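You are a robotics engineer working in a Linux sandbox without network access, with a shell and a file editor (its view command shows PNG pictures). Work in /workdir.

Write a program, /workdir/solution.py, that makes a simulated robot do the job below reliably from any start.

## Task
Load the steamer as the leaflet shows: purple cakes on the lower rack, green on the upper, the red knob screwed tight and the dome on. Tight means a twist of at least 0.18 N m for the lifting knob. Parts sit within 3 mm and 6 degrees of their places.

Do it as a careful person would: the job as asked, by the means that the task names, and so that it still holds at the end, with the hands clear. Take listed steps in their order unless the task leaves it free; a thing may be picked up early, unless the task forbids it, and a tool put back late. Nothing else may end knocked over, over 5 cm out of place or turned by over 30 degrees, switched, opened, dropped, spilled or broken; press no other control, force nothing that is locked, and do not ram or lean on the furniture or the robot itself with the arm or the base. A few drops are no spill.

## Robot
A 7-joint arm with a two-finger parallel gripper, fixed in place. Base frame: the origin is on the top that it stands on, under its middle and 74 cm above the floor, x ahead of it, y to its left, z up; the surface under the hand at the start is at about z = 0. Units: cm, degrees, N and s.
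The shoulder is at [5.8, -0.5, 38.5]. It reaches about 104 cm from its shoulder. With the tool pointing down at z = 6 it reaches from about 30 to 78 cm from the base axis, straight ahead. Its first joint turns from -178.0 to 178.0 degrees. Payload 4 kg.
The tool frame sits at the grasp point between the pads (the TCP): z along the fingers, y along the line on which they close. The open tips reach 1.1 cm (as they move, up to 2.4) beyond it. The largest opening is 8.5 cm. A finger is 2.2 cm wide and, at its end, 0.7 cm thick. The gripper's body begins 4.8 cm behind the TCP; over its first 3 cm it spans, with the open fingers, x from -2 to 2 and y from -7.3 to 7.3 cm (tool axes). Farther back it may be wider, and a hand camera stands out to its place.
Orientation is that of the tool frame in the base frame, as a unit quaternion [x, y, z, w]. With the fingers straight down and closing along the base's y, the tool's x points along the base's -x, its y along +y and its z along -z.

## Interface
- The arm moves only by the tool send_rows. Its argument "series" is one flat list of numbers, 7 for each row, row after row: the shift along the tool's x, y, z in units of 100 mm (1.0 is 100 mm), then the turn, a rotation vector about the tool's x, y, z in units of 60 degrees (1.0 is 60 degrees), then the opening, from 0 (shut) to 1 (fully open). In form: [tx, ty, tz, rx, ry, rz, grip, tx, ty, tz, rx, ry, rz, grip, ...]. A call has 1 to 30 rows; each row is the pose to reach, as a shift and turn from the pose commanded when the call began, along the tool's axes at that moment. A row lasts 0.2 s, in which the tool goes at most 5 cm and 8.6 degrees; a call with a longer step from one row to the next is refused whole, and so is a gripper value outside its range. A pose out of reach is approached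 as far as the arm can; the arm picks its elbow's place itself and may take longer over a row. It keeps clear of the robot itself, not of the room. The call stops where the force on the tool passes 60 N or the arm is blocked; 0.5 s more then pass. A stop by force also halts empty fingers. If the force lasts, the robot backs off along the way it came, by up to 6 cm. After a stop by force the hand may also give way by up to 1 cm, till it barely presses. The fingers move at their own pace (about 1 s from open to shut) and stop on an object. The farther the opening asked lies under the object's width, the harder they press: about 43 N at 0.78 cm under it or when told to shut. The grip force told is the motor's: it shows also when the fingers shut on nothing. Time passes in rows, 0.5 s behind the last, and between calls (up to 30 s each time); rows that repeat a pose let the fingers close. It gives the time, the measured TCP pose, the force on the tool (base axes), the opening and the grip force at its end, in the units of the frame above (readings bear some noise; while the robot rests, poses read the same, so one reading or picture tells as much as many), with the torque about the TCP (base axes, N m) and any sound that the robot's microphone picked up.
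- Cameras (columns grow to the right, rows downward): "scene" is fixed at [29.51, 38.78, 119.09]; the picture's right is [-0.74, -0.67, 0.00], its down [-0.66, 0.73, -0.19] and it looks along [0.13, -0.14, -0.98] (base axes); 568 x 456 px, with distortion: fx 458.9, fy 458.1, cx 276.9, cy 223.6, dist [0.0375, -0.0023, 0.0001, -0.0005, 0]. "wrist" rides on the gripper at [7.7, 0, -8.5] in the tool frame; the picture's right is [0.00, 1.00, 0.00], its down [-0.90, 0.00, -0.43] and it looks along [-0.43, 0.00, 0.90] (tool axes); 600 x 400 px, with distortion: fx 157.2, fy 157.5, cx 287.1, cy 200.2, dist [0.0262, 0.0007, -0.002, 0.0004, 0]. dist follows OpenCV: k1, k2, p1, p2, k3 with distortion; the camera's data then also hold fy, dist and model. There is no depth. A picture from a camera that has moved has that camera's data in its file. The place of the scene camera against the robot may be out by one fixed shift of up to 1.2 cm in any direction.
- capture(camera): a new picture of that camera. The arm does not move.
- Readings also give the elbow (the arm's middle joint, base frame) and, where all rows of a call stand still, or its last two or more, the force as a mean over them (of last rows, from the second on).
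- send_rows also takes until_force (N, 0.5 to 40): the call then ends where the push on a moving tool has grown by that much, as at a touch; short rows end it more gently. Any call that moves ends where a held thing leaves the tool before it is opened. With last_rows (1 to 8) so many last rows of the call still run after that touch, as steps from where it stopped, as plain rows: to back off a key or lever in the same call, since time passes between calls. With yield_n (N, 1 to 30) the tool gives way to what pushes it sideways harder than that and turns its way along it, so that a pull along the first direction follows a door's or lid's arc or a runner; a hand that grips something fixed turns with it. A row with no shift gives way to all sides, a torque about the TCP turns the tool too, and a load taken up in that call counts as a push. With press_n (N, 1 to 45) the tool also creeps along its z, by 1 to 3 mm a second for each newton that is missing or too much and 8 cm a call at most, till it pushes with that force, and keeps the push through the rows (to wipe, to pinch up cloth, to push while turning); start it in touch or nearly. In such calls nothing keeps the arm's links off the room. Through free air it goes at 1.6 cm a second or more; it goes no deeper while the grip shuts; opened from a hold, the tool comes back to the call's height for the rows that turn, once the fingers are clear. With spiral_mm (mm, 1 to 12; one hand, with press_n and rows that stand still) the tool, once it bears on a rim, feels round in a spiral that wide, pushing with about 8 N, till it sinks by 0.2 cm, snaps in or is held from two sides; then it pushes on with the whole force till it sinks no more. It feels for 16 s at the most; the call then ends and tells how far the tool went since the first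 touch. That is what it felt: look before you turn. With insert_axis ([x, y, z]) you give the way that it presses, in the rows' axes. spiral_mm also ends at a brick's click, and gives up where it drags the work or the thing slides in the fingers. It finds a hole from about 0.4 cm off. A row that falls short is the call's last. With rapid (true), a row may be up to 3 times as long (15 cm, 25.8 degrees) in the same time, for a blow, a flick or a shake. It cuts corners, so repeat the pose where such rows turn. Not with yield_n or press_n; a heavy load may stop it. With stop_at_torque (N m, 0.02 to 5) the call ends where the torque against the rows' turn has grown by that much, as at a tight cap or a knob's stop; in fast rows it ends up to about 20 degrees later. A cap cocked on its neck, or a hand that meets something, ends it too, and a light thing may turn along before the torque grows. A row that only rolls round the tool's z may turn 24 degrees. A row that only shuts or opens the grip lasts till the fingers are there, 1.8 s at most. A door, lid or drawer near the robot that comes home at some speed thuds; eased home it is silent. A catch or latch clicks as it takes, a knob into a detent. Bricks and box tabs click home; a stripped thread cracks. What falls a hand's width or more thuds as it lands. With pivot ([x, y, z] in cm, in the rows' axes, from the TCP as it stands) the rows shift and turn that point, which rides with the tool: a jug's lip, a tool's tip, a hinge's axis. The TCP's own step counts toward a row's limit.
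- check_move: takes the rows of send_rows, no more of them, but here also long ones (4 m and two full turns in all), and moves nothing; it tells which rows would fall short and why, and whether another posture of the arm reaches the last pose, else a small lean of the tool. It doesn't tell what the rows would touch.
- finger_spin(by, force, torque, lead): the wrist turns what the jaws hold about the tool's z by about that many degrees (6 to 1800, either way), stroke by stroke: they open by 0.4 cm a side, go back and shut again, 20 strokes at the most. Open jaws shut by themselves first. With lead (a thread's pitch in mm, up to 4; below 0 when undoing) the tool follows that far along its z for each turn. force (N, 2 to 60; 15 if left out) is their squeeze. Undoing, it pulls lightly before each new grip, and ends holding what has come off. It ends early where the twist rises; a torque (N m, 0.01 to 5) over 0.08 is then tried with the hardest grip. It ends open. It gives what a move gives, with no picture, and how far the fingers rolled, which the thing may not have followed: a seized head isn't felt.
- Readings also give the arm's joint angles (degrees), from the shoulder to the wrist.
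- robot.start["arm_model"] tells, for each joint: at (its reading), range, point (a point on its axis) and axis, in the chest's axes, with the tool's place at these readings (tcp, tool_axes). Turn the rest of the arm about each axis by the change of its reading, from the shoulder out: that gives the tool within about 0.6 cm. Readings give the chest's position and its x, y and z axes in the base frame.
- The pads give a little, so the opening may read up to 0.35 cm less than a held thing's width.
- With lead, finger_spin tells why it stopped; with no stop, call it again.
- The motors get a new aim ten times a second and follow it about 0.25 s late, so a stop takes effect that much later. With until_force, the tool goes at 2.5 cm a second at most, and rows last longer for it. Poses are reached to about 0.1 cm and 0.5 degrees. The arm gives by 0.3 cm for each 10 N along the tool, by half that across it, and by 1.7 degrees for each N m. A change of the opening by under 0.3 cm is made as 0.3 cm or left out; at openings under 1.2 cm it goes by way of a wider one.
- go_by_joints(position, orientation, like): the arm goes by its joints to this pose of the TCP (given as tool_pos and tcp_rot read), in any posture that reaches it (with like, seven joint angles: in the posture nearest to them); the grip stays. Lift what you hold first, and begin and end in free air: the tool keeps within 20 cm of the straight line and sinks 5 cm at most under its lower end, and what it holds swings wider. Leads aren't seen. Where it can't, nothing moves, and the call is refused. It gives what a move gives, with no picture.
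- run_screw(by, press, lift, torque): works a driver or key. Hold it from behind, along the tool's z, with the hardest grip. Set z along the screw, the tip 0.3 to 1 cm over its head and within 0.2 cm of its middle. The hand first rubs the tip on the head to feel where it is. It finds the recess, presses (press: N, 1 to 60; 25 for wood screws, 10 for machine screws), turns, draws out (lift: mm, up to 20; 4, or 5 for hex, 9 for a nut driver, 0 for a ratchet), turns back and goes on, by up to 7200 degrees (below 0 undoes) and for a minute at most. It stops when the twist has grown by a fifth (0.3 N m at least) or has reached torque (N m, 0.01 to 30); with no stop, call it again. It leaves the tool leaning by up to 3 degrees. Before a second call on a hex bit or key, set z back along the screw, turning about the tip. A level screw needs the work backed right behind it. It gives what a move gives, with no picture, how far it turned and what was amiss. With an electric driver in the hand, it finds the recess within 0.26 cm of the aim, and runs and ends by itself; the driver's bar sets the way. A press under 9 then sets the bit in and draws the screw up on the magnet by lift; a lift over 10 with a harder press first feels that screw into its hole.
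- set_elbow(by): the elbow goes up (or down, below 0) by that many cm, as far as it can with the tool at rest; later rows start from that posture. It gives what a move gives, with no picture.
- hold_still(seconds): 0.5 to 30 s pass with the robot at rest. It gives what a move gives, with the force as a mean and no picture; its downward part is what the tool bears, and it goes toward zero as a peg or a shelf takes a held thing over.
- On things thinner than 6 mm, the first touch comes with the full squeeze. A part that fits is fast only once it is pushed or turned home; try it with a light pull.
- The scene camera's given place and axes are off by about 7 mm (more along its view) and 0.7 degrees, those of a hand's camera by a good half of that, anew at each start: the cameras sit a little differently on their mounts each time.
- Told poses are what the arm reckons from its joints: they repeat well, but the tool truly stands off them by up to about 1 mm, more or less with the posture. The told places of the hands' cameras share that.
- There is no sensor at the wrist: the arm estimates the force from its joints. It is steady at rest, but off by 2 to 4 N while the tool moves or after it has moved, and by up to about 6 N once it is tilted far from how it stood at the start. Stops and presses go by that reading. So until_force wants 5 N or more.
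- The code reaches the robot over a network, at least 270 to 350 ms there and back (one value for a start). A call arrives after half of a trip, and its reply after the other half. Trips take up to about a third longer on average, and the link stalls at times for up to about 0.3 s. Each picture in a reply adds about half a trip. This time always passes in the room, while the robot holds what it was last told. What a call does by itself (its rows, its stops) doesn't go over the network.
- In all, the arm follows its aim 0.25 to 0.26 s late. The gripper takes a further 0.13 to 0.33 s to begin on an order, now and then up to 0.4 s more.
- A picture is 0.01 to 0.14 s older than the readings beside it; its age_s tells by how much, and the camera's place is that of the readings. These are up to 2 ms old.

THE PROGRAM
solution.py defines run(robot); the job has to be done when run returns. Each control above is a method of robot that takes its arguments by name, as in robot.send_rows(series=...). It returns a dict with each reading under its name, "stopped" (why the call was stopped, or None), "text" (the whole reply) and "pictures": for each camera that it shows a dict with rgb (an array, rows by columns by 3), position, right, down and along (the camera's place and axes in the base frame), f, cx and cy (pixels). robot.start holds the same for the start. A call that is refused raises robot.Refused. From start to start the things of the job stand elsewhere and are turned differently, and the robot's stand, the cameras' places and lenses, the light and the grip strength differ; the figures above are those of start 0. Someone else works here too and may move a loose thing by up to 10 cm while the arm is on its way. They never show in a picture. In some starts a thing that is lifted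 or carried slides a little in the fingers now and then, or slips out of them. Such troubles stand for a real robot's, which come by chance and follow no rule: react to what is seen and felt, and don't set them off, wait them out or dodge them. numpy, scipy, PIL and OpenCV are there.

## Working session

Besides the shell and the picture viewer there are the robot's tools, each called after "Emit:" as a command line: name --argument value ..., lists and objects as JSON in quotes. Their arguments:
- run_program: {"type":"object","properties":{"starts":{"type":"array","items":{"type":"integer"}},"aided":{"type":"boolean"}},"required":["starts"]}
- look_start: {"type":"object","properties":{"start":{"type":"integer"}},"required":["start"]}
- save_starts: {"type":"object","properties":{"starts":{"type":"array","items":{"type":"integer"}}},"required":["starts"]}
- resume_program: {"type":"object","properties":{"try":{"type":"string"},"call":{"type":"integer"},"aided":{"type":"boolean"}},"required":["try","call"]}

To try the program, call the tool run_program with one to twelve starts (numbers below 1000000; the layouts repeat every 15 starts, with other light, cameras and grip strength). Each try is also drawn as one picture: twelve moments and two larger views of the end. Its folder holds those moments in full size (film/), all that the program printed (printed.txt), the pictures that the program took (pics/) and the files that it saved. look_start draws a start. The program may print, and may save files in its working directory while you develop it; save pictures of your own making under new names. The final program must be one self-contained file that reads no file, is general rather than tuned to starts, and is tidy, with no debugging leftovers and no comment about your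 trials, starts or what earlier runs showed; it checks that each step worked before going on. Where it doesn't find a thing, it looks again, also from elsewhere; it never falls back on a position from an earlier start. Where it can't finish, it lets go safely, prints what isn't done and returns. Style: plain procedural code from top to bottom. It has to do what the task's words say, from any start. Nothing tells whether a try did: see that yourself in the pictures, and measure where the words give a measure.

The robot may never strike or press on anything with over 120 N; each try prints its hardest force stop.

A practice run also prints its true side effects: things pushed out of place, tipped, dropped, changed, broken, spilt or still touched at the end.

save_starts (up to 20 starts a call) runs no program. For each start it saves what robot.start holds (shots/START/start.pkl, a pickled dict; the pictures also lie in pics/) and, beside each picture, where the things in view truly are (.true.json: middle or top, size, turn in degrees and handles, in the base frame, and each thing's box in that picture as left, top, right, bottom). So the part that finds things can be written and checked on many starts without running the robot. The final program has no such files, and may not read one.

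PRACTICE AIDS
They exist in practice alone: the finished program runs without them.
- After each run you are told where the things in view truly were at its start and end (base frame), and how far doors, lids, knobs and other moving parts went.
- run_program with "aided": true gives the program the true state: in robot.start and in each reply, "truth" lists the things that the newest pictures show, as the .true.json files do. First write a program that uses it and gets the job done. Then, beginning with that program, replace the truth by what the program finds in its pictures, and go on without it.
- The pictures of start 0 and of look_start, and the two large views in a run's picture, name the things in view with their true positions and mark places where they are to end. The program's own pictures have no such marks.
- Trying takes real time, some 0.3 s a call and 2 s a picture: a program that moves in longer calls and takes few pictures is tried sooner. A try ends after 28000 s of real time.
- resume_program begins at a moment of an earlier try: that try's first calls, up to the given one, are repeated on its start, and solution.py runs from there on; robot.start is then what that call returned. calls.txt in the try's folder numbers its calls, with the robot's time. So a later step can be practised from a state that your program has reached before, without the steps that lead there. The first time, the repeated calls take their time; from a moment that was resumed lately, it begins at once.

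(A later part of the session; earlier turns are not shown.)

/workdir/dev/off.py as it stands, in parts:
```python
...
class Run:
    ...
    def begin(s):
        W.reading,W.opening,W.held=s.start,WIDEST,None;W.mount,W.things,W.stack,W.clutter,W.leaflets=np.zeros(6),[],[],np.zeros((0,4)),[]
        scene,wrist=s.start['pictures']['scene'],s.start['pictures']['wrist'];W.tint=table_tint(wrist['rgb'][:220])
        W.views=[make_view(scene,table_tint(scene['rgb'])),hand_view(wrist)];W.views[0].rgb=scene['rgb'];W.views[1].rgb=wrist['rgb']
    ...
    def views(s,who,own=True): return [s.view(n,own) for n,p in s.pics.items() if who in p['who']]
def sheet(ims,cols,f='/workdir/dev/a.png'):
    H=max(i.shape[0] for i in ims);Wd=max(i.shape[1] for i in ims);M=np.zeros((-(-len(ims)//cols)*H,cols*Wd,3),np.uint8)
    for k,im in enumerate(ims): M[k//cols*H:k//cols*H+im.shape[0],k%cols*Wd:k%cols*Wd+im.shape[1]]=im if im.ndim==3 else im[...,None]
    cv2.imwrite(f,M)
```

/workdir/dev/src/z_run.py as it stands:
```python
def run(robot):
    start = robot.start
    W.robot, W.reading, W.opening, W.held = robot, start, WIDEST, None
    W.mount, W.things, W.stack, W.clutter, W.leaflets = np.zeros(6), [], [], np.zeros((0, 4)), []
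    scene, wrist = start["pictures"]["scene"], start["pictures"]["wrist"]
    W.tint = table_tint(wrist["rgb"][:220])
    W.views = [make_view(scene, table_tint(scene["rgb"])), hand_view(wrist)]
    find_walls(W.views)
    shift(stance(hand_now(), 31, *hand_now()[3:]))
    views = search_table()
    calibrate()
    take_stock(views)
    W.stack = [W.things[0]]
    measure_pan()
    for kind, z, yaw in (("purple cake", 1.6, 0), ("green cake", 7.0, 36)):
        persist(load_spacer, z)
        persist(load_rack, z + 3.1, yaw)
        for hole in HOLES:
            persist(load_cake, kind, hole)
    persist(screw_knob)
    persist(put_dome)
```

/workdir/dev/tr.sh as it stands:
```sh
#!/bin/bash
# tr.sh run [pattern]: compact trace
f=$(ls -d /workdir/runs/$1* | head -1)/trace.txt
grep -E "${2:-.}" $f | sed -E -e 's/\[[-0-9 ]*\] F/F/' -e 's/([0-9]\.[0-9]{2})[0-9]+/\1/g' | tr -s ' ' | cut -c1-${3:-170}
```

```bash
cd /workdir; n=$(grep -n 'yaw 101' runs/016_start1/trace.txt | head -1 | cut -d: -f1); dev/tr.sh 016_start1 . 150 | sed -n "$((n-22)),$((n+48))p" | sed -e 's/persist>load_cake>//' | grep -v -e 'travel>sweep' ; cat > dev/t6.py <<'E'
from t2 import *
ims=[]
for s in (1,2,3,4):
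    r=Run('016_start%d'%s);r.begin()
    for v in r.views('put_dome'):
        im=(255*(v.rgb[60:330,150:430,::-1]/255.)**.6).astype(np.uint8);ims.append(cv2.resize(im,None,fx=1.3,fy=1.3));cv2.putText(ims[-1],'%d %d'%(s,v.n),(2,14),0,.5,(0,255,255))
sheet(ims,5)
E
cd dev; python3 t6.py
```

```text
 TRUTH held green cake cup [0.13 0.02 1.43] tilt 0 yaw -99
grip green cake [ 0.07 -0. 3.41] [ 0.14 0.06 -0.01] 0.27 0.0 0.59
360 shift 1 t633 [ 38.62 -41.48 14.47 -79.7 -0.22] F [0.8, -0.4, -0.2] 4.61 17.7 
361 lower_to>shift 7 {'until_force': 6} t635 [ 38.61 -41.49 12.61 -79.7 -0.29] F [-1.5, -0.8, 0.6] 4.61 17.8 
362 leave>let_go>set_fingers 1 t636 [ 38.59 -41.48 12.58 -79.7 -0.57] F [-0.2, -1.5, 0.6] 5.6 0.0 
363 leave>shift 4 t638 [ 38.56 -41.38 17.69 -79.7 -0.48] F [-0.5, -1.2, -1.8] 5.6 0.1 
365 inspect>look capture
inspect rack [ 41.94 -36.97 10.1 ] [-0. -0.02 0. ] 0.37 -35.23 0.76
seated [-0.07 -0.07 0.1 ] 0.31 0.74
366 take>pick>set_fingers 1 t642 [ 40.61 -29.58 17.56 -79.29 0. ] F [0.4, -2.6, -2.1] 6.0 0.0 
369 take>pick>look capture
measure green cake [ 0.33 -32.86 0. ] [ 0.39 -32.74 0. ] 0.76
370 take>pick>shift 1 t649 [ 0.46 -32.69 6.53 260.1 -0.01] F [-0.5, -1.4, 0.3] 6.0 0.2 
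371 take>pick>shift 7 {'until_force': 10} t651 [ 0.32 -32.8 3.39 260.02 -0.01] F [-0.4, -3.5, 4.1] 6.0 0.1 
372 take>pick>set_fingers 1 t653 [ 0.32 -32.81 3.44 260.1 -0.07] F [0.3, -1.8, -0.5] 4.61 18.0 
373 take>pick>shift 6 t655 [ 0.34 -32.76 8.46 260.02 0.01] F [-0.4, -1.4, -2.1] 4.61 17.9 
376 inspect>look capture
 TRUTH held green cake cup [-0.02 -0.02 1.03] tilt 0 yaw 101
inspect rack [ 41.91 -36.96 10.1 ] [-0.03 0.01 0. ] 0.26 -35.26 0.71
378 shift 1 t666 [ 47.23 -35.2 16.79 260.34 -0.07] F [-1.3, 0.0, 0.4] 4.61 17.2 
379 check_grip>look capture
 TRUTH held green cake cup [-0.09 0.04 1.09] tilt 0 yaw 101
grip green cake [-0.07 -0. 3.44] [-0.08 0.04 -0.35] 0.00 0.0 0.68
380 shift 1 t667 [ 47.26 -35.3 14.41 260.34 -0.07] F [-0.2, -0.4, 0.2] 4.61 17.6 
381 lower_to>shift 6 {'until_force': 6} t669 [ 47.18 -35.29 12.65 260.35 -0.24] F [-0.4, -1.7, 1.7] 4.61 17.5 
382 leave>let_go>set_fingers 1 t670 [ 47.19 -35.3 12.69 260.34 -0.07] F [-0.4, -1.7, 2.0] 5.57 0.1 
383 leave>shift 4 t672 [ 47.14 -35.26 17.6 260.34 0.06] F [-1.9, -1.0, -1.5] 5.57 0.0 
385 inspect>look capture
inspect rack [ 41.92 -36.95 10.1 ] [0.02 0.01 0. ] 0.24 -35.29 0.75
seated [-0.03 -0.02 0. ] 2.71 0.88
386 take>pick>set_fingers 1 t675 [ 43.21 -29.56 17.57 260.18 -0.24] F [0.9, 0.3, -0.7] 5.97 0.0 
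389 take>pick>look capture
measure green cake [ 82.46 -52.36 0. ] [ 82.53 -52.38 0. ] 0.89
391 take>pick>shift 1 t684 [ 81.8 -51.93 6.24 -34.74 40.12] F [0.0, -1.4, -2.2] 5.97 0.1 
392 take>pick>shift 7 {'until_force': 10} t686 [ 81.77 -51.82 3.03 -34.31 39.57] F [1.7, -2.3, -1.0] 5.97 0.1 
393 take>pick>set_fingers 1 t687 [ 81.78 -51.8 3.06 -34.26 39.64] F [0.7, -1.2, -1.6] 4.64 18.1 
394 take>pick>shift 6 t689 [ 81.73 -51.87 8.01 -34.26 39.64] F [-0.7, -2.7, -2.0] 4.64 18.0 
397 take>set_down>check_grip>look capture
 TRUTH held green cake cup [ 0.04 -0. 1.52] tilt 0 yaw -81
grip green cake [-1.22 -0. 2.96] [ 0.18 0. -0.19] 0.41 0.0 0.9
398 take>set_down>shift 4 {'until_force': 10} t697 [ 61.27 -33.38 4.25 -41.19 40.04] F [0.5, -1.4, 1.3] 4.64 18.1 
399 take>set_down>shift 8 {'until_force': 6} t699 [ 61.33 -33.41 3.05 -41.23 39.51] F [-0.2, -1.7, 0.6] 4.64 18.3 
400 take>set_down>let_go>set_fingers 1 t701 [ 61.32 -33.41 3.05 -41.23 39.51] F [-0.3, -1.7, 0.5] 6.0 0.0 
401 take>set_down>shift 6 t703 [ 61.19 -33.36 7.99 -41.13 39.53] F [0.5, -1.7, -1.4] 6.0 0.1 
402 take>pick>set_fingers 1 t704 [ 61.25 -33.38 8.03 -41.13 39.53] F [0.4, -1.7, -1.8] 6.0 0.0 
405 take>pick>look capture
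measure green cake [ 62.11 -34.17 0. ] [ 61.97 -34.1 0. ] 0.72
406 take>pick>shift 1 t709 [ 61.98 -34.13 6.5 -31.43 0.11] F [-1.1, -0.2, -0.6] 6.0 0.1 
407 take>pick>shift 7 {'until_force': 10} t711 [ 61.98 -34.11 3.38 -31.43 0.11] F [-0.6, -1.1, 1.0] 6.0 0.1 
408 take>pick>set_fingers 1 t713 [ 61.98 -34.12 3.43 -31.43 0.11] F [-0.7, -1.1, 1.3] 4.67 17.2 
409 take>pick>shift 6 t715 [ 61.99 -34.12 8.39 -31.43 0.11] F [-1.7, -0.4, -3.1] 4.67 17.2 
412 inspect>look capture
 TRUTH held green cake cup [0.12 0.01 1.49] tilt 0 yaw -90
inspect rack [ 41.93 -36.94 10.1 ] [0.01 0.01 0. ] 0.49 -35.18 0.76
```

View /workdir/dev/a.png

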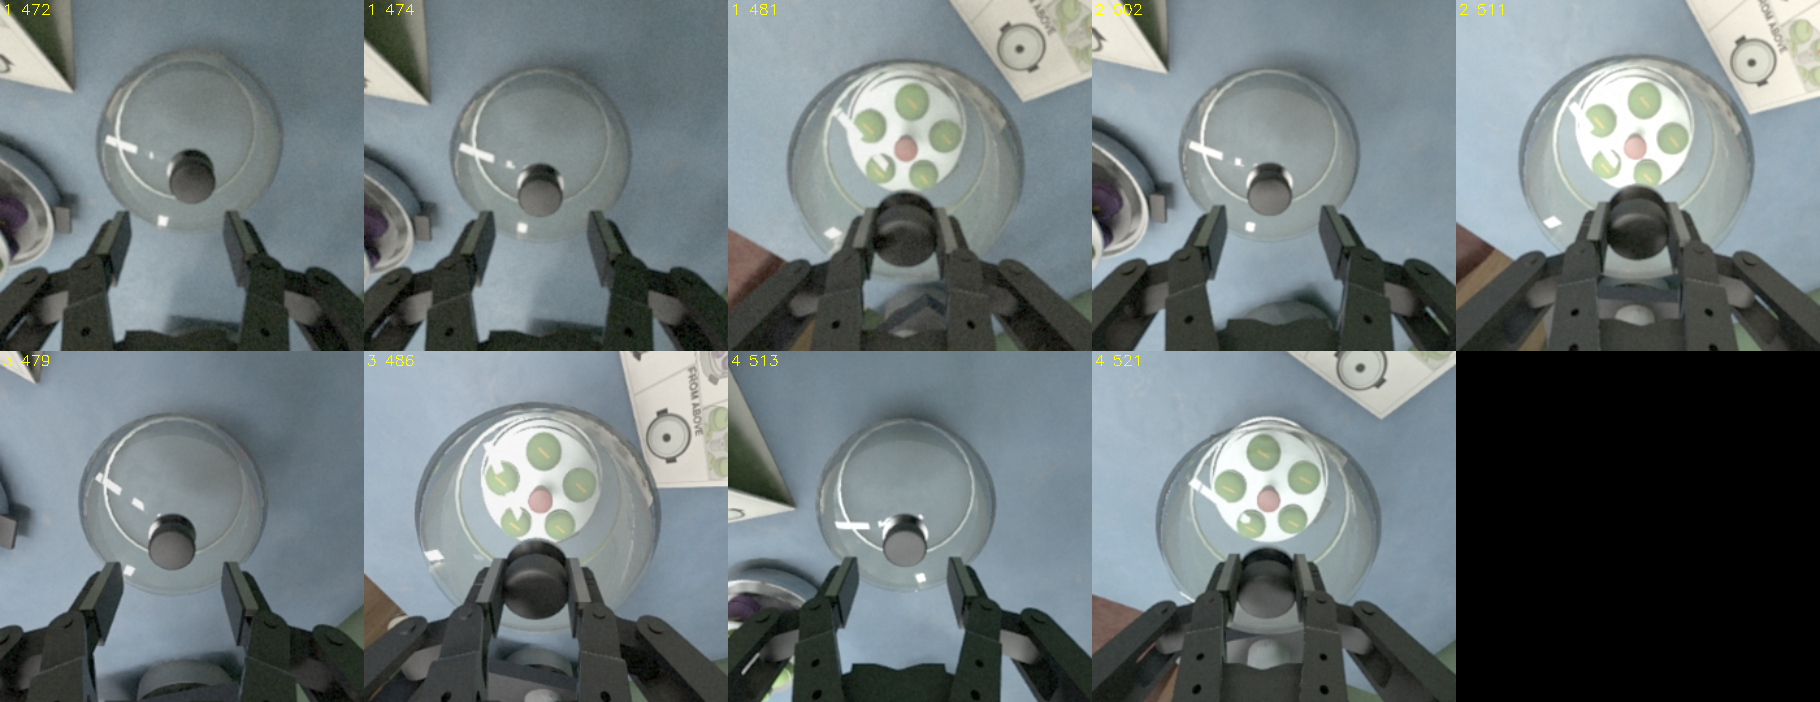

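```bash
cd /workdir/dev; cat mk.sh; cat src/a_head.py src/b_pic.py
```

```text
#!/bin/bash
cd /workdir; cat dev/src/*.py > dev/main.py
if [ "$1" = clean ]; then cp dev/main.py solution.py; else cat dev/main.py dev/dbg.py > solution.py; fi
python3 -m pyflakes dev/main.py 2>/dev/null; python3 -m py_compile solution.py; wc -l dev/main.py
"""Load the rice cake steamer as its leaflet shows.

The order is: spacer, lower rack, five purple cakes, spacer, upper rack, five green cakes,
red knob, dome. All is found with the cameras. Units are cm, degrees and N, in the base frame.
The hand's attitude is given by its face (the compass direction of the tool's x, where the
camera sits) and its lean (how far the fingers tip from straight down toward that side).
"""
import cv2
import numpy as np
from scipy.spatial.transform import Rotation

# The robot
SHOULDER = np.array([6.0, 0.0, 38.5])
UPPER_ARM, FOREARM, HAND = 42.08, 31.43, 30.95
WIDEST = 8.5
UP = np.array([0.0, 0.0, 1.0])
STAND = np.array([(0, 0, 11, 7), (6, 0, 5, 45), (-5, 18, 4, 150)], float)  # foot, first link and mast
PLATE = np.array([(1, 0, 0, 12), (-1, 0, 0, 9), (0, 1, 0, 22.5), (0, -1, 0, 12), (0, 0, 1, 10), (0, 0, -1, -7)], float)


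class Trouble(Exception):
    """A step cannot be done."""


class Record:
    """A bag of named values."""

    def __init__(self, **values):
        vars(self).update(values)


def copy_of(record, **changes):
    return Record(**{**vars(record), **changes})


# What the program knows so far; run() fills it in.
W = Record()


# ---------------------------------------------------------------- geometry

def wrap(angle, period=360.0):
    return (angle + period / 2) % period - period / 2


def toward(angle):
    """Level unit vector(s) in a compass direction."""
    a = np.radians(angle)
    return np.stack([np.cos(a), np.sin(a), 0 * a], -1)


def bearing(vector):
    return np.degrees(np.arctan2(vector[1], vector[0]))


def at(place, z):
    return np.array([place[0], place[1], z], float)


def apart(a, b):
    """Level distance."""
    return np.hypot(a[0] - b[0], a[1] - b[1])


def circle(radius, z, count):
    return radius * toward(np.arange(count) * 360.0 / count) + z * UP


def attitude(face, lean=0.0):
    return Rotation.from_euler("ZY", [face, -lean], degrees=True).as_matrix() * [1, -1, -1]


def ramp(value, zero, one):
    return np.clip((value - zero) / (one - zero), 0, 1)


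def fingertip(gap):
    """How far the tips reach beyond the TCP at this opening."""
    return 2.47 - 0.0235 * (gap - 0.9) ** 2


# How each kind shows from above: colour, height, radius of its core, radii of a ring round it
# that should not have that colour, and how much that ring counts.
SPOTS = {"pan": [("grey", 4.45, 10.0, 10.8, 12.3, 1.0), ("bright", 4.45, 10.0, 10.8, 12.3, 1.0)],
         "dome": [("black", 14.5, 1.4, 3.2, 4.4, 1.0), ("grey", 7.0, 9.0, 12.0, 14.0, 0.5)],
         "rack": [("grey", 0.2, 8.2, 8.8, 9.9, 1.0)],
         "spacer": [("black", 1.7, 0.8, 2.2, 3.1, 2.0)],
         "knob": [("red", 2.0, 1.2, 2.4, 3.3, 2.0)],
         "purple cake": [("purple", 2.6, 1.9, 3.0, 3.8, 1.5)],
         "green cake": [("green", 2.6, 1.9, 3.0, 3.8, 1.5)]}

# The kinds as convex solids of revolution, each given by rings (radius, height).
CUP = [[(1.7, 0), (1.95, 1.55)], [(2.335, 1.6), (2.335, 2.5), (1.95, 3.15), (1.45, 3.52), (0.75, 3.75), (0, 3.8)]]
SOLIDS = {"pan": [[(9.3, 0), (10.3, 4.45)], [(0.4, 4.45), (0.4, 13.4)]],
          "dome": [[(9.6, 0), (9.6, 11), (6, 12.6)], [(1.8, 13.9), (1.8, 15.2)]],
          "rack": [[(8.37, 0), (8.37, 0.2)], [(1.1, 0.2), (1.1, 2.3)]],
          "spacer": [[(1.1, 0), (1.1, 3.1)]],
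          "knob": [[(1.08, 0), (1.08, 1.35)], [(1.58, 1.35), (1.58, 2.25), (1.43, 2.4)]],
          "purple cake": CUP, "green cake": CUP}
LEAFLET = np.array([(-1, 0, 0, 0), (1, 0, 0, 19.3), (0, 0, 1, 26.5), (-0.866, 0, 0.5, 0.3)])  # its profile, as planes
ROD = 13.4  # the height of the rod's top
SUNK = 1.3  # how far a cake's cup hangs below its rack
HOLES = 5.6 * toward(90 + 72 * np.array([0, 2, 4, 1, 3]))  # in an order that keeps a rack in balance

# How each kind is gripped: height of the grasp point, how far that lies beyond the TCP,
# the width there, and the openings before and in the grip.
GRIPS = {"dome": (14.5, 0.7, 3.5, 5.8, 2.8), "rack": (1.7, 1.7, 2.25, 4.2, 1.6), "spacer": (2.5, 1.7, 2.1, 4.0, 1.6),
         "knob": (1.95, 1.65, 3.15, 5.0, 2.7), "purple cake": (2.05, 1.4, 4.65, 6.0, 4.2), "green cake": (2.05, 1.4, 4.65, 6.0, 4.2)}

# The kit in the order of the search: kind, number, and the least score that counts as found.
KIT = [("pan", 1, 0.52), ("dome", 1, 0.5), ("rack", 2, 0.45), ("purple cake", 5, 0.5), ("green cake", 5, 0.5),
       ("knob", 1, 0.55), ("spacer", 2, 0.45)]


def turned(angle):
    return Rotation.from_euler("z", angle, degrees=True).as_matrix()


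def new_thing(kind, place, yaw=0.0):
    """A thing's place is the middle of its underside."""
    return Record(kind=kind, place=np.array(place, float), axes=turned(yaw), fitted=False, cakes=0)


def yaw_of(thing):
    return bearing(thing.axes[:, 0])


def tilt_of(thing):
    return np.degrees(np.arccos(min(thing.axes[2, 2], 1.0)))


def radius_of(kind):
    return max(r for solid in SOLIDS[kind] for r, _ in solid)


def body_points(thing):
    return thing.place + np.vstack([circle(r, z, 24) for solid in SOLIDS[thing.kind] for r, z in solid]) @ thing.axes.T


def posts_of(thing):
    """Upright cylinders (x, y, radius, top) that enclose a thing."""
    posts = [(*thing.place[:2], r, thing.place[2] + z) for solid in SOLIDS[thing.kind] for r, z in solid[1:]]
    if thing.kind == "pan":
        posts += [(*(thing.place + thing.axes @ (x, y, 0))[:2], 1.9, 3.7) for x in (-10.8, 10.8) for y in (-1, 1)]
    return posts


# ---------------------------------------------------------------- pictures

def log_colour(rgb):
    """Red against green, blue against green, and brightness, all as logarithms."""
    red, green, blue = cv2.split(np.log(cv2.GaussianBlur(rgb.astype(np.float32), (0, 0), 0.9) + 8))
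    return red - green, blue - green, (red + green + blue) / 3


def table_tint(rgb):
    """The colour of the blue table top in this camera."""
    a, b, light = log_colour(rgb)
    lit = light > np.log(45)
    bluest = lit & (b - a > np.percentile((b - a)[lit], 80))
    return np.median(a[bluest]), np.median(b[bluest])


def make_view(picture, tint):
    """A picture with its camera and, for each colour, a map of how well the pixels match it."""
    a, b, light = log_colour(picture["rgb"])
    a, b = a - tint[0], b - tint[1]
    off = np.hypot(a, b)
    table = ramp(off, 0.13, 0.07)
    grey = (1 - table) * ramp(np.hypot(a - 0.16, b + 0.16), 0.3, 0.2)
    lit, weight = (cv2.resize(cv2.GaussianBlur(cv2.resize(image, (75, 50), interpolation=cv2.INTER_AREA), (0, 0), 2.5), a.shape[::-1])
                   for image in ((table + 0.003) * light, table + 0.003))
    shade = lit / weight - light  # how much darker than the table near by
    axes = np.c_[picture["right"], picture["down"], picture["along"]]
    return Record(
        origin=np.array(picture["position"], float), axes=Rotation.from_matrix(axes).as_matrix(),
        focal=np.array([picture["f"], picture["fy"]]), middle=np.array([picture["cx"], picture["cy"]]),
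        dist=picture["dist"], clear=np.ones_like(a), on_hand=False,
        smooth=np.sqrt(cv2.GaussianBlur(picture["rgb"].astype(np.float32), (0, 0), 0.6) + 4),
        colours={
            "table": table,
            "grey": grey,
            "bright": grey * ramp(shade, 0.0, -0.3),
            "floor": ramp(a, 0.28, 0.38) * ramp(b, 0.0, -0.06),
            "green": ramp(-b - abs(a), 0.28, 0.45),
            "purple": ramp(a, 0.2, 0.33) * ramp(b, -0.02, 0.1),
            "red": ramp(a, 0.4, 0.55) * ramp(b, 0.1, 0.0) * ramp(b, -0.7, -0.5),
            "black": ramp(shade, 0.15, 0.55) * ramp(off, 0.45, 0.35) * (1 - 0.6 * table)})


def camera(view, mount=None):
    """Place and axes of a view's camera, with the hand camera's mounting error taken out."""
    if not view.on_hand:
        return view.origin, view.axes
    mount = W.mount if mount is None else mount
    return view.origin + view.axes @ mount[:3], view.axes @ Rotation.from_rotvec(mount[3:], degrees=True).as_matrix()


def project(view, points, mount=None):
    """Pixels of points; those behind or far beside the camera fall outside the picture."""
    origin, axes = camera(view, mount)
    local = (points - origin) @ axes
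    x, y = (np.clip(local[..., i] / np.maximum(local[..., 2], 1e-3), -3, 3) for i in (0, 1))
    k1, k2, p1, p2 = view.dist[:4]
    r2 = x * x + y * y
    k = 1 + k1 * np.minimum(r2, 6) + k2 * np.minimum(r2, 6) ** 2
    bent = np.stack([x * k + 2 * p1 * x * y + p2 * (r2 + 2 * x * x), y * k + p1 * (r2 + 2 * y * y) + 2 * p2 * x * y], -1)
    return bent * view.focal + view.middle


def sample(image, pixels):
    """Values of an image at a 2-D array of pixels; zero outside."""
    return cv2.remap(image, pixels.astype(np.float32), None, cv2.INTER_LINEAR)


def level_grid(middle, half, step):
    """Points of a square on the table; rows run along y and columns along x."""
    line = np.arange(-half, half + step / 2, step)
    x, y = np.meshgrid(middle[0] + line, middle[1] + line)
    return np.stack([x, y, 0 * x], -1)


def colour_share(views, colour, grid):
    """For each grid point, the share of the views that see this colour there, and how many see it."""
    total, count = 0, 0
    for view in views:
        pixels = project(view, grid)
        seen = sample(view.clear, pixels)
        total, count = total + seen * sample(view.colours[colour], pixels), count + seen
    return total / np.maximum(count, 1e-3), count


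def find_table(views):
    """Corners of the convex outline round the robot and the table top, as far as that has been seen."""
    grid = level_grid((50, 0), 100, 1.0)
    share, _ = colour_share(views, "table", grid)
    mask = cv2.morphologyEx((share > 0.45).astype(np.uint8), cv2.MORPH_OPEN, np.ones((4, 4), np.uint8))
    _, labels, stats, _ = cv2.connectedComponentsWithStats(mask)
    areas = stats[1:, cv2.CC_STAT_AREA]
    top = np.isin(labels, 1 + np.flatnonzero(areas > 0.2 * areas.max()))
    outline = cv2.convexHull(np.vstack([grid[top], SHOULDER + circle(17, 0, 12)])[:, :2].astype(np.float32))
    return cv2.approxPolyDP(outline, 1.0, True)[:, 0].astype(float)
```

```bash
cd /workdir/dev; cat src/c_find.py src/d_move.py
```

```text
# ---------------------------------------------------------------- finding things

def ring_filter(inner, outer, step):
    line = np.arange(-int(outer / step), int(outer / step) + 1) * step
    radius = np.hypot(*np.meshgrid(line, line))
    ring = ((radius >= inner) & (radius <= outer)).astype(np.float32)
    return ring / ring.sum()


def spot_score(views, grid, colour, z, core, inner, outer, strict):
    points, step = grid + z * UP, grid[0, 1, 0] - grid[0, 0, 0]
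    total, weights = 0, 0
    for view in views:
        pixels = project(view, points)
        seen = sample(view.clear, pixels)
        match = seen * sample(view.colours[colour], pixels)
        (hit, inside), (spill, around) = ([cv2.filter2D(image, -1, ring_filter(*radii, step)) for image in (match, seen)]
                                          for radii in ((0, core), (inner, outer)))
        sight = camera(view)[0] - points
        weight = ramp(inside, 0.4, 0.9) * ramp(around, 0.1, 0.4) * (sight[..., 2] / np.linalg.norm(sight, axis=-1)) ** 4
        total = total + weight * (hit / (inside + 1e-3) - strict * spill / (around + 1e-3))
        weights = weights + weight
    return total / (weights + 0.04)


def evidence(views, kind, grid):
    """For each grid point, how much the views look as if a thing of this kind stood there (up to 1)."""
    return np.mean([spot_score(views, grid, *spot) for spot in SPOTS[kind]], 0)


def peaks(score, grid, count, spacing):
    """The best few places of a score map, with their scores."""
    score, found = score.copy(), []
    for _ in range(count):
        best = np.unravel_index(score.argmax(), score.shape)
        away = np.linalg.norm(grid - grid[best], axis=-1)
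        weight = np.maximum(score - 0.8 * score[best], 0) * (away < spacing / 2) + 1e-9 * (away == 0)
        found.append(((grid * weight[..., None]).sum((0, 1)) / weight.sum(), float(score[best])))
        score[away < spacing] = -1
    return found


def on_table(grid, margin):
    mask = np.zeros(grid.shape[:2], np.uint8)
    step = grid[0, 1, 0] - grid[0, 0, 0]
    cv2.fillConvexPoly(mask, np.round((W.table - grid[0, 0, :2]) / step).astype(np.int32), 1)
    return (cv2.distanceTransform(mask, cv2.DIST_L2, 3) * step > margin) & (block_distance(grid + 8 * UP, PLATE) > -1)


def hide(view, points, margin):
    """Mark the outline of some points as hidden in a view."""
    origin, axes = camera(view)
    points = ((points[:, None] + points) / 2).reshape(-1, 3) if len(points) < 12 else points
    points = points[(points - origin) @ axes[:, 2] > 0.3]
    if len(points) < 3:
        return
    outline = cv2.convexHull(np.round(project(view, points)).astype(np.int32))
    cv2.fillConvexPoly(view.clear, outline, 0)
    if margin:
        cv2.polylines(view.clear, [outline], True, 0, 2 * margin)


def without(views, bodies):
    """Copies of views in which some bodies, each given by points, are marked as hiding what is behind."""
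    copies = [copy_of(view, clear=view.clear.copy()) for view in views]
    for view in copies:
        for points in bodies:
            hide(view, points, 2)
    return copies


# ---------------------------------------------------------------- measuring by edges

def solids_of(kind):
    return [np.vstack([circle(r, z, 48) for r, z in solid]) for solid in SOLIDS[kind]]


def shape(thing):
    """The convex parts whose outlines show as edges, lowest first, each with 1 (a body) or -1 (a hole)."""
    if thing.kind == "leaflet":
        return [(np.array([(x, y, z) for x, z in ((0, 0.4), (14.9, 26.2)) for y in (-21, 21)]), 1)]
    if thing.kind == "pan":
        handle = np.array([(x, y, z) for x in (9, 12.2) for y in (-2.25, 2.25) for z in (3.1, 3.6)])
        return [(handle, 1), (handle * [-1, 1, 1], 1), (circle(10.3, 4.45, 90), 1)]
    if thing.kind == "rack":
        cakes = [hole - SUNK * UP + solids_of("green cake")[1] for hole in HOLES[:thing.cakes]]
        return ([(circle(8.37, 0.15, 90), 1)] + [(hole + circle(2.05, 0.15, 36), -1) for hole in HOLES[thing.cakes:]]
                + [(points, 1) for points in solids_of("rack")[1:] + cakes])
    return [(points, 1) for points in solids_of(thing.kind)[thing.kind == "dome":]]


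def outline(view, parts, place, axes, mount):
    """Rows of (point in the thing's frame, pixel, normal in the picture) along the visible outline."""
    rows = np.zeros((0, 7))
    for points, sign in parts:
        pixels = project(view, place + points @ axes.T, mount)
        corners = cv2.convexHull(pixels.astype(np.float32), returnPoints=False)[:, 0]
        ring = np.c_[points, pixels][np.r_[corners, corners[0]]]
        sides = np.diff(ring, axis=0)
        lengths = np.hypot(sides[:, 3], sides[:, 4]) + 1e-9
        normals = np.c_[sides[:, 4], -sides[:, 3]] / lengths[:, None]
        rows = rows[((rows[:, None, 3:5] - ring[:-1, 3:]) * normals).sum(-1).max(1) > 1]
        run = np.r_[0, np.cumsum(lengths)]
        steps = np.arange(0.5, run[-1], 1.5)
        k = np.searchsorted(run, steps) - 1
        spots = ring[k, :3] + sides[k, :3] * ((steps - run[k]) / lengths[k])[:, None]
        rows = np.vstack([rows, np.c_[spots, project(view, place + spots @ axes.T, mount), sign * normals[k]]])
    return rows[sample(view.clear, rows[None, :, 3:5])[0] > 0.99] if len(rows) else rows


def snap(view, rows, reach):
    """Move outline pixels to the best edge within reach; those without an edge are dropped."""
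    if not len(rows):
        return rows
    steps = np.arange(-reach - 1, reach + 1.01, 0.5)
    profile, inside, outside = (sample(image, rows[:, None, 3:5] + offsets[:, None] * rows[:, None, 5:]) for image, offsets in
                                ((view.smooth, steps), (view.colours["table"], steps[2:-2] - 1), (view.colours["table"], steps[2:-2] + 2)))
    slope = np.linalg.norm(profile[:, 2:] - profile[:, :-2], axis=2)
    before, here, after = slope[:, :-2], slope[:, 1:-1], slope[:, 2:]
    crest = (here >= before) & (here > after) & (here > 0.35)
    merit = crest * here * (1 + 6 * np.maximum(outside - inside, 0)) * np.exp(-0.5 * (steps[2:-2] / reach) ** 2)
    best = np.arange(len(rows)), merit.argmax(1)
    offset = steps[2:-2] + 0.25 * (before - after) / np.minimum(before - 2 * here + after, -1e-6)
    return np.c_[rows[:, :3], rows[:, 3:5] + offset[best][:, None] * rows[:, 5:], rows[:, 5:]][crest[best]]


def fit(views, thing, spread, reaches=(4, 3, 2, 2), face=0.0, mount_spread=(0, 0)):
    """A copy of the thing, moved so that its outline lies on the pictures' edges.

    The spread tells how far it may be off along and about the axes of a level frame turned to the face.
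    The copy's quality is the share of its outline that has an edge under it.
    """
    parts, frame = shape(thing), turned(face)
    spread = np.r_[spread, np.repeat(mount_spread, 3), 0.2]  # the last lets bright things look a little larger
    free = np.diag(spread)[spread > 0]

    def state(u):
        x = u @ free
        turn = Rotation.from_rotvec(frame @ x[3:6], degrees=True).as_matrix()
        return thing.place + frame @ x[:3], turn @ thing.axes, W.mount + x[6:12], x[12]

    def misses(u):
        place, axes, mount, swell = state(u)
        return np.concatenate([((project(view, place + rows[:, :3] @ axes.T, mount) - rows[:, 3:5]) * rows[:, 5:]).sum(1) + swell
                               for view, rows in zip(views, edges)])

    u = np.zeros(len(free))
    for reach in reaches:
        lines = [outline(view, parts, *state(u)[:3]) for view in views]
        edges = [snap(view, rows, reach) for view, rows in zip(views, lines)]
        for _ in range(3):
            miss = misses(u)
            slopes = np.array([misses(u + 1e-3 * unit) - miss for unit in np.eye(len(u))]) / 1e-3
            weighted = slopes / (1 + (4 * miss / reach) ** 2)
            u = u - np.linalg.solve(weighted @ slopes.T + np.eye(len(u)), weighted @ miss + u)
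    place, axes, mount, _ = state(u)
    quality = (abs(misses(u)) < 0.7).sum() / (sum(map(len, lines)) + 5)
    return copy_of(thing, place=place, axes=axes, mount=mount, quality=quality)


def fit_any_yaw(views, thing, spread, period, **options):
    """The best of the fits that begin at yaws all round."""
    tries = [fit(views, new_thing(thing.kind, thing.place, yaw), spread, (5, 3)) for yaw in np.arange(0, period, 9)]
    return fit(views, max(tries, key=lambda found: found.quality), spread, **options)


def strip_direction(view, cake):
    """The direction of the yellow strip on a cake."""
    grid = level_grid((0, 0), 1.3, 0.05)
    grid = grid[np.linalg.norm(grid, axis=-1) < 1.3]
    red = sample(view.smooth, project(view, cake.place + (grid + 3.8 * UP) @ cake.axes.T)[None])[0] @ [1, -0.5, -0.5]
    weight = ramp(red, *(np.median(red) + np.array([0.35, 0.7]) * (red.max() - np.median(red) + 1e-3))) + 1e-9
    along = np.linalg.eigh(np.cov(grid[:, :2].T, aweights=weight))[1][:, 1]
    return bearing(cake.axes[:, :2] @ along)


# ---------------------------------------------------------------- room to move
# A stance of the hand is (x, y, z, face, lean).

def stance(place, z, face, lean=0.0):
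    return np.array([place[0], place[1], z, face, lean], float)


def raised(hand, by):
    return hand + [0, 0, by, 0, 0]


def heading(place):
    return bearing(place[:2] - SHOULDER[:2])


def arm_posture(hand):
    """Joint angles, wrist and elbow for a stance, with the elbow on top."""
    axes = attitude(*hand[3:])
    wrist = hand[:3] - HAND * axes[:, 2]
    span = wrist - SHOULDER
    bend = np.arccos(np.clip((span @ span - UPPER_ARM ** 2 - FOREARM ** 2) / (2 * UPPER_ARM * FOREARM), -1, 1))
    lift = np.arctan2(np.hypot(*span[:2]), span[2]) - np.arctan2(FOREARM * np.sin(bend), UPPER_ARM + FOREARM * np.cos(bend))
    swing = bearing(span)
    elbow = SHOULDER + UPPER_ARM * (np.sin(lift) * toward(swing) + np.cos(lift) * UP)
    rest = Rotation.from_euler("ZY", [np.radians(swing), lift + bend]).as_matrix().T @ axes * [-1, -1, 1]
    twist = wrap(-bearing(rest[:, 2]), 180)
    rest = Rotation.from_euler("z", twist, degrees=True).as_matrix() @ rest
    nod, roll = np.degrees(np.arctan2([rest[0, 2], -rest[1, 0]], [rest[2, 2], rest[1, 1]]))
    return np.array([swing, np.degrees(lift), 0, np.degrees(bend), twist, nod, roll]), wrist, elbow


def reachable(hand, spare=0.0):
    joints, wrist, _ = arm_posture(hand)
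    return 25 + 2 * spare < np.linalg.norm(wrist - SHOULDER) < 73.2 - spare and abs(joints[5]) < 112


def hand_balls(gap):
    """The hand as balls (x, y, z, radius) in the tool frame."""
    y, tip = gap / 2, fingertip(gap)
    joint, knuckle = np.array([y + 2.55, tip - 4.8]), np.array([6.15, -8.7 + 0.33 * (WIDEST - gap)])
    finger = [(x, y + 0.38, tip - d, 0.4) for x in (-0.72, 0, 0.72) for d in (0.4, 1.0, 1.7)]
    finger += [(x, y + 0.65, tip - 2.7, 0.7) for x in (-0.5, 0.5)] + [(0, y + 1.2, tip - 3.9, 1.3)]
    finger += [(x, *link, 0.75) for x in (-0.7, 0.7) for link in np.linspace(joint, knuckle, 4)]
    finger += [(0, y / 2 + 1.9, -6.0, 2.0), (0, 4.4, -8.1, 1.2), (0, 2.2, -7.8, 2.1), (5.5, 2.8, -15, 2.5)]
    body = [(0, 0, -7.5, 2.1), (8.2, 0, -9.7, 2.0), (5.2, 0, -11, 2.0), (-4.2, 0, -10, 2.1), (5.5, 0, -15, 2.5)]
    body += [(0, 0, z, 4.1) for z in (-11.5, -15, -19, -23)] + [(0, 0, z, 5.5) for z in (-28, -32)]
    return np.vstack([finger, np.array(finger) * [1, -1, 1, 1], body])


def outside(a, b):
    """Distance from a body, given the distances from two of its surfaces that meet at right angles."""
    return np.hypot(np.maximum(a, 0), np.maximum(b, 0)) + np.minimum(np.maximum(a, b), 0)


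def block_distance(points, block):
    """Distance from a convex block given as planes (outward normal, offset)."""
    return (points @ block[:, :3].T - block[:, 3]).max(-1)


def plane(normal, point):
    return np.r_[normal, np.dot(normal, point)]


def post_distance(points, posts):
    """Distance from the nearest of some upright cylinders (x, y, radius, top)."""
    flat = points.reshape(-1, 3)
    least = np.full(len(flat), 50.0)
    for start in range(0, len(flat), 500):
        some = flat[start:start + 500]
        low, high = some.min(0) - 8, some.max(0) + 8
        near = posts[(posts[:, 3] > low[2]) & ((posts[:, :2] + posts[:, 2:3] > low[:2]) & (posts[:, :2] - posts[:, 2:3] < high[:2])).all(1)]
        side = np.hypot(some[:, :1] - near[:, 0], some[:, 1:2] - near[:, 1]) - near[:, 2]
        least[start:start + 500] = outside(side, some[:, 2:] - near[:, 3]).min(1, initial=50.0)
    return least.reshape(points.shape[:-1])


def room_around(balls, but=None):
    """Free room round each ball (x, y, z, radius); the thing `but` is no obstacle."""
    points = balls[..., :3]
    posts = [STAND, W.clutter] + [posts_of(thing) for thing in W.things if thing is not but and thing is not W.held]
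    room = post_distance(points, np.vstack(posts))
    for block in [PLATE] + W.walls:
        room = np.minimum(room, block_distance(points, block) - 0.7)
    for leaflet in W.leaflets:
        local = (points - leaflet.place) @ leaflet.axes
        room = np.minimum(room, outside(block_distance(local, LEAFLET), abs(local[..., 1]) - 21) - 0.2)
    return room - balls[..., 3]


def clearance(hands, gap, but=None, load=None):
    """Least free room round the hand and the forearm, and round the load (balls in the tool frame), per stance."""
    own = hand_balls(gap)
    local = own if load is None else np.vstack([own, load])
    balls = []
    for hand in hands:
        _, wrist, elbow = arm_posture(hand)
        forearm = np.linspace(wrist, elbow, 6)[1:]
        balls.append(np.vstack([np.c_[forearm, np.full(5, 5.5)],
                                np.c_[local[:, :3] @ attitude(*hand[3:]).T + hand[:3], local[:, 3]]]))
    balls = np.array(balls)
    over_table = (balls[:, :5 + len(own), 2] - balls[:, :5 + len(own), 3]).min(1)
    return np.minimum(room_around(balls, but).min(1), np.where(over_table > 0.25, 50, -1))


def to_polar(hand):
    return np.array([apart(hand, SHOULDER), heading(hand), hand[2], wrap(hand[3] - heading(hand)), hand[4]])


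def from_polar(polar):
    return stance(SHOULDER + polar[0] * toward(polar[1]), polar[2], polar[1] + polar[3], polar[4])


def effort(a, b):
    """Rows that the leg between two polar stances takes at full speed."""
    d = b - a
    length = np.linalg.norm([d[0], np.radians(d[1]) * max(a[0], b[0]), d[2]])
    return max(length / 4.7, np.hypot(d[1] + d[3], d[4]) / 8.0)


def route(start, goal, gap, load=None, but=None):
    """The lowest free way between two stances, as polar stances: up, round the base, and down.

    Where the direct way round is not free, it goes by the middle of the arm's range.
    """
    first, last = to_polar(start), to_polar(goal)
    if abs(W.reading["joint angles"][4]) < 90 and abs(first[3] - W.reading["joint angles"][6]) > 250:
        first[3] -= 360 * np.sign(first[3])
    ends = clearance([start, goal], gap, but, load)
    for height in np.arange(max(start[2], goal[2]), max(start[2], goal[2], 38) + 1, 2.5):
        tops = [np.r_[end[:2], height, end[3:]] for end in (first, last)]
        for top in tops:
            while abs(top[0] - 45) > 1 and not reachable(from_polar(top)):
                top[0] += np.sign(45 - top[0])
        for middle in ([], [np.r_[np.clip(top[0], 38, 50), top[1:]] for top in tops]):
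            legs = [first, tops[0], *middle, tops[1], last]
            hands = [from_polar(p) for a, b in zip(legs, legs[1:]) for p in np.linspace(a, b, int(2.5 * effort(a, b)) + 2)[1:]]
            need = [min(1.5, *(room - 0.4 + 0.25 * apart(hand, end) for room, end in zip(ends, (start, goal)))) for hand in hands]
            if all(reachable(hand, -0.15) for hand in hands[1:]) and (clearance(hands, gap, but, load) > need).all():
                return legs
    return None


# ---------------------------------------------------------------- moving

def tool_pose():
    return np.array(W.reading["tool_pos"], float), Rotation.from_quat(W.reading["tcp_rot"]).as_matrix()


def hand_now():
    place, axes = tool_pose()
    return stance(place, place[2], bearing(axes[:, 1]) + 90, np.degrees(np.arctan2(axes[2, 0], -axes[2, 2])))


def note(reading):
    """Keep a reply, and notice when a held thing is gone."""
    W.reading = reading
    if W.held and (reading["finger_gap"] < W.held.width - 0.6 or reading["grip_force"] < 3):
        kind, W.held = W.held.kind, None
        raise Trouble(f"the {kind} slipped out of the fingers")


def rows_for(hands):
    place, axes = tool_pose()
    series = []
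    for hand in hands:
        turn = Rotation.from_matrix(axes.T @ attitude(*hand[3:])).as_rotvec(degrees=True)
        series += [*((hand[:3] - place) @ axes / 10), *(turn / 60), W.opening / WIDEST]
    return [float(value) for value in series]


def shift(goal, step=2.5, guard=None):
    """A straight move. With a guard (N) it ends at a touch; tells whether it did."""
    while True:
        start = hand_now()
        change = np.r_[goal[:3] - start[:3], wrap(goal[3:] - start[3:])]
        count = int(max(np.linalg.norm(change[:3]) / step, np.hypot(*change[3:]) / 6)) + 1
        hands = [start + change * (k + 1) / count for k in range(min(count, 30))]
        note(W.robot.send_rows(series=rows_for(hands), **({"until_force": guard} if guard else {})))
        if W.reading["stopped"] and guard:
            return True
        if W.reading["stopped"] or np.linalg.norm(hand_now()[:3] - hands[-1][:3]) > 0.8:
            raise Trouble("a move was cut short")
        if count <= 30:
            return False


def sweep(a, b):
    """One leg of a route, in parts that start and stop softly."""
    rows = effort(a, b) * (2.0 if W.held else 1.3)
    parts = int(max(rows / 28, abs(b[3] - a[3]) / 100, abs(b[3] + b[1] - a[3] - a[1]) / 140)) + 1
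    time = np.linspace(0, 1, int(rows / parts) + 3)[1:]
    for part in range(parts):
        shares = (part + time - np.sin(2 * np.pi * time) * 0.045) / parts
        hands = [from_polar(a + (b - a) * share) for share in shares]
        note(W.robot.send_rows(series=rows_for(hands)))
        if W.reading["stopped"] or np.linalg.norm(hand_now()[:3] - hands[-1][:3]) > 1.0:
            raise Trouble("a move was cut short")
        sag = arm_posture(hand_now())[2] - W.reading["elbow"]
        if np.linalg.norm(sag) > 7:
            note(W.robot.set_elbow(by=float(sag[2]) + 0.5))


def way_to(goal, but=None):
    return route(hand_now(), goal, max(W.opening, W.reading["finger_gap"]), W.held and W.held.load, but)


def travel(goal, but=None):
    """Go to a stance by a free way."""
    legs = way_to(goal, but)
    if legs is None:
        raise Trouble("there is no free way for the hand")
    for a, b in zip(legs, legs[1:]):
        if effort(a, b) > 0.08:
            sweep(a, b)


def set_fingers(opening):
    W.opening = opening
    note(W.robot.send_rows(series=[0.0] * 6 + [opening / WIDEST]))


def hand_view(picture):
    """A view from the hand camera, with the fingers and the robot's stand marked as hiding what is behind."""
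    view = make_view(picture, W.tint)
    view.on_hand, view.hand = True, hand_now()
    place, axes = tool_pose()
    y, tip = W.reading["finger_gap"] / 2, fingertip(W.reading["finger_gap"])
    pad = [(x, y + dy, tip - dz) for x in (-1.1, 1.1) for dy, dz in ((0, 0), (0.75, 0), (0, 3.8), (1.4, 3.0))]
    links = [(x, *yz) for x in (-1.9, 1.9) for yz in ((y + 0.3, tip - 3.0), (y + 3.0, tip - 4.6), (7.0, -8.5), (0.5, -7.0))]
    palm = [(x, side, z) for x in (-2, 2.2) for side in (-1, 3.5) for z in (-5.6, -9)]
    hide(view, np.array([(x, y, z) for x in (-9, 12) for y in (-12, 22.5) for z in (7, 10)]), 4)
    for part in (pad, links, palm):
        for side in (1, -1):
            hide(view, np.array(part) * [1, side, 1] @ axes.T + place, 2 if W.mount.any() else 12)
    return view


def look():
    return hand_view(W.robot.capture(camera="wrist")["pictures"]["wrist"])
```

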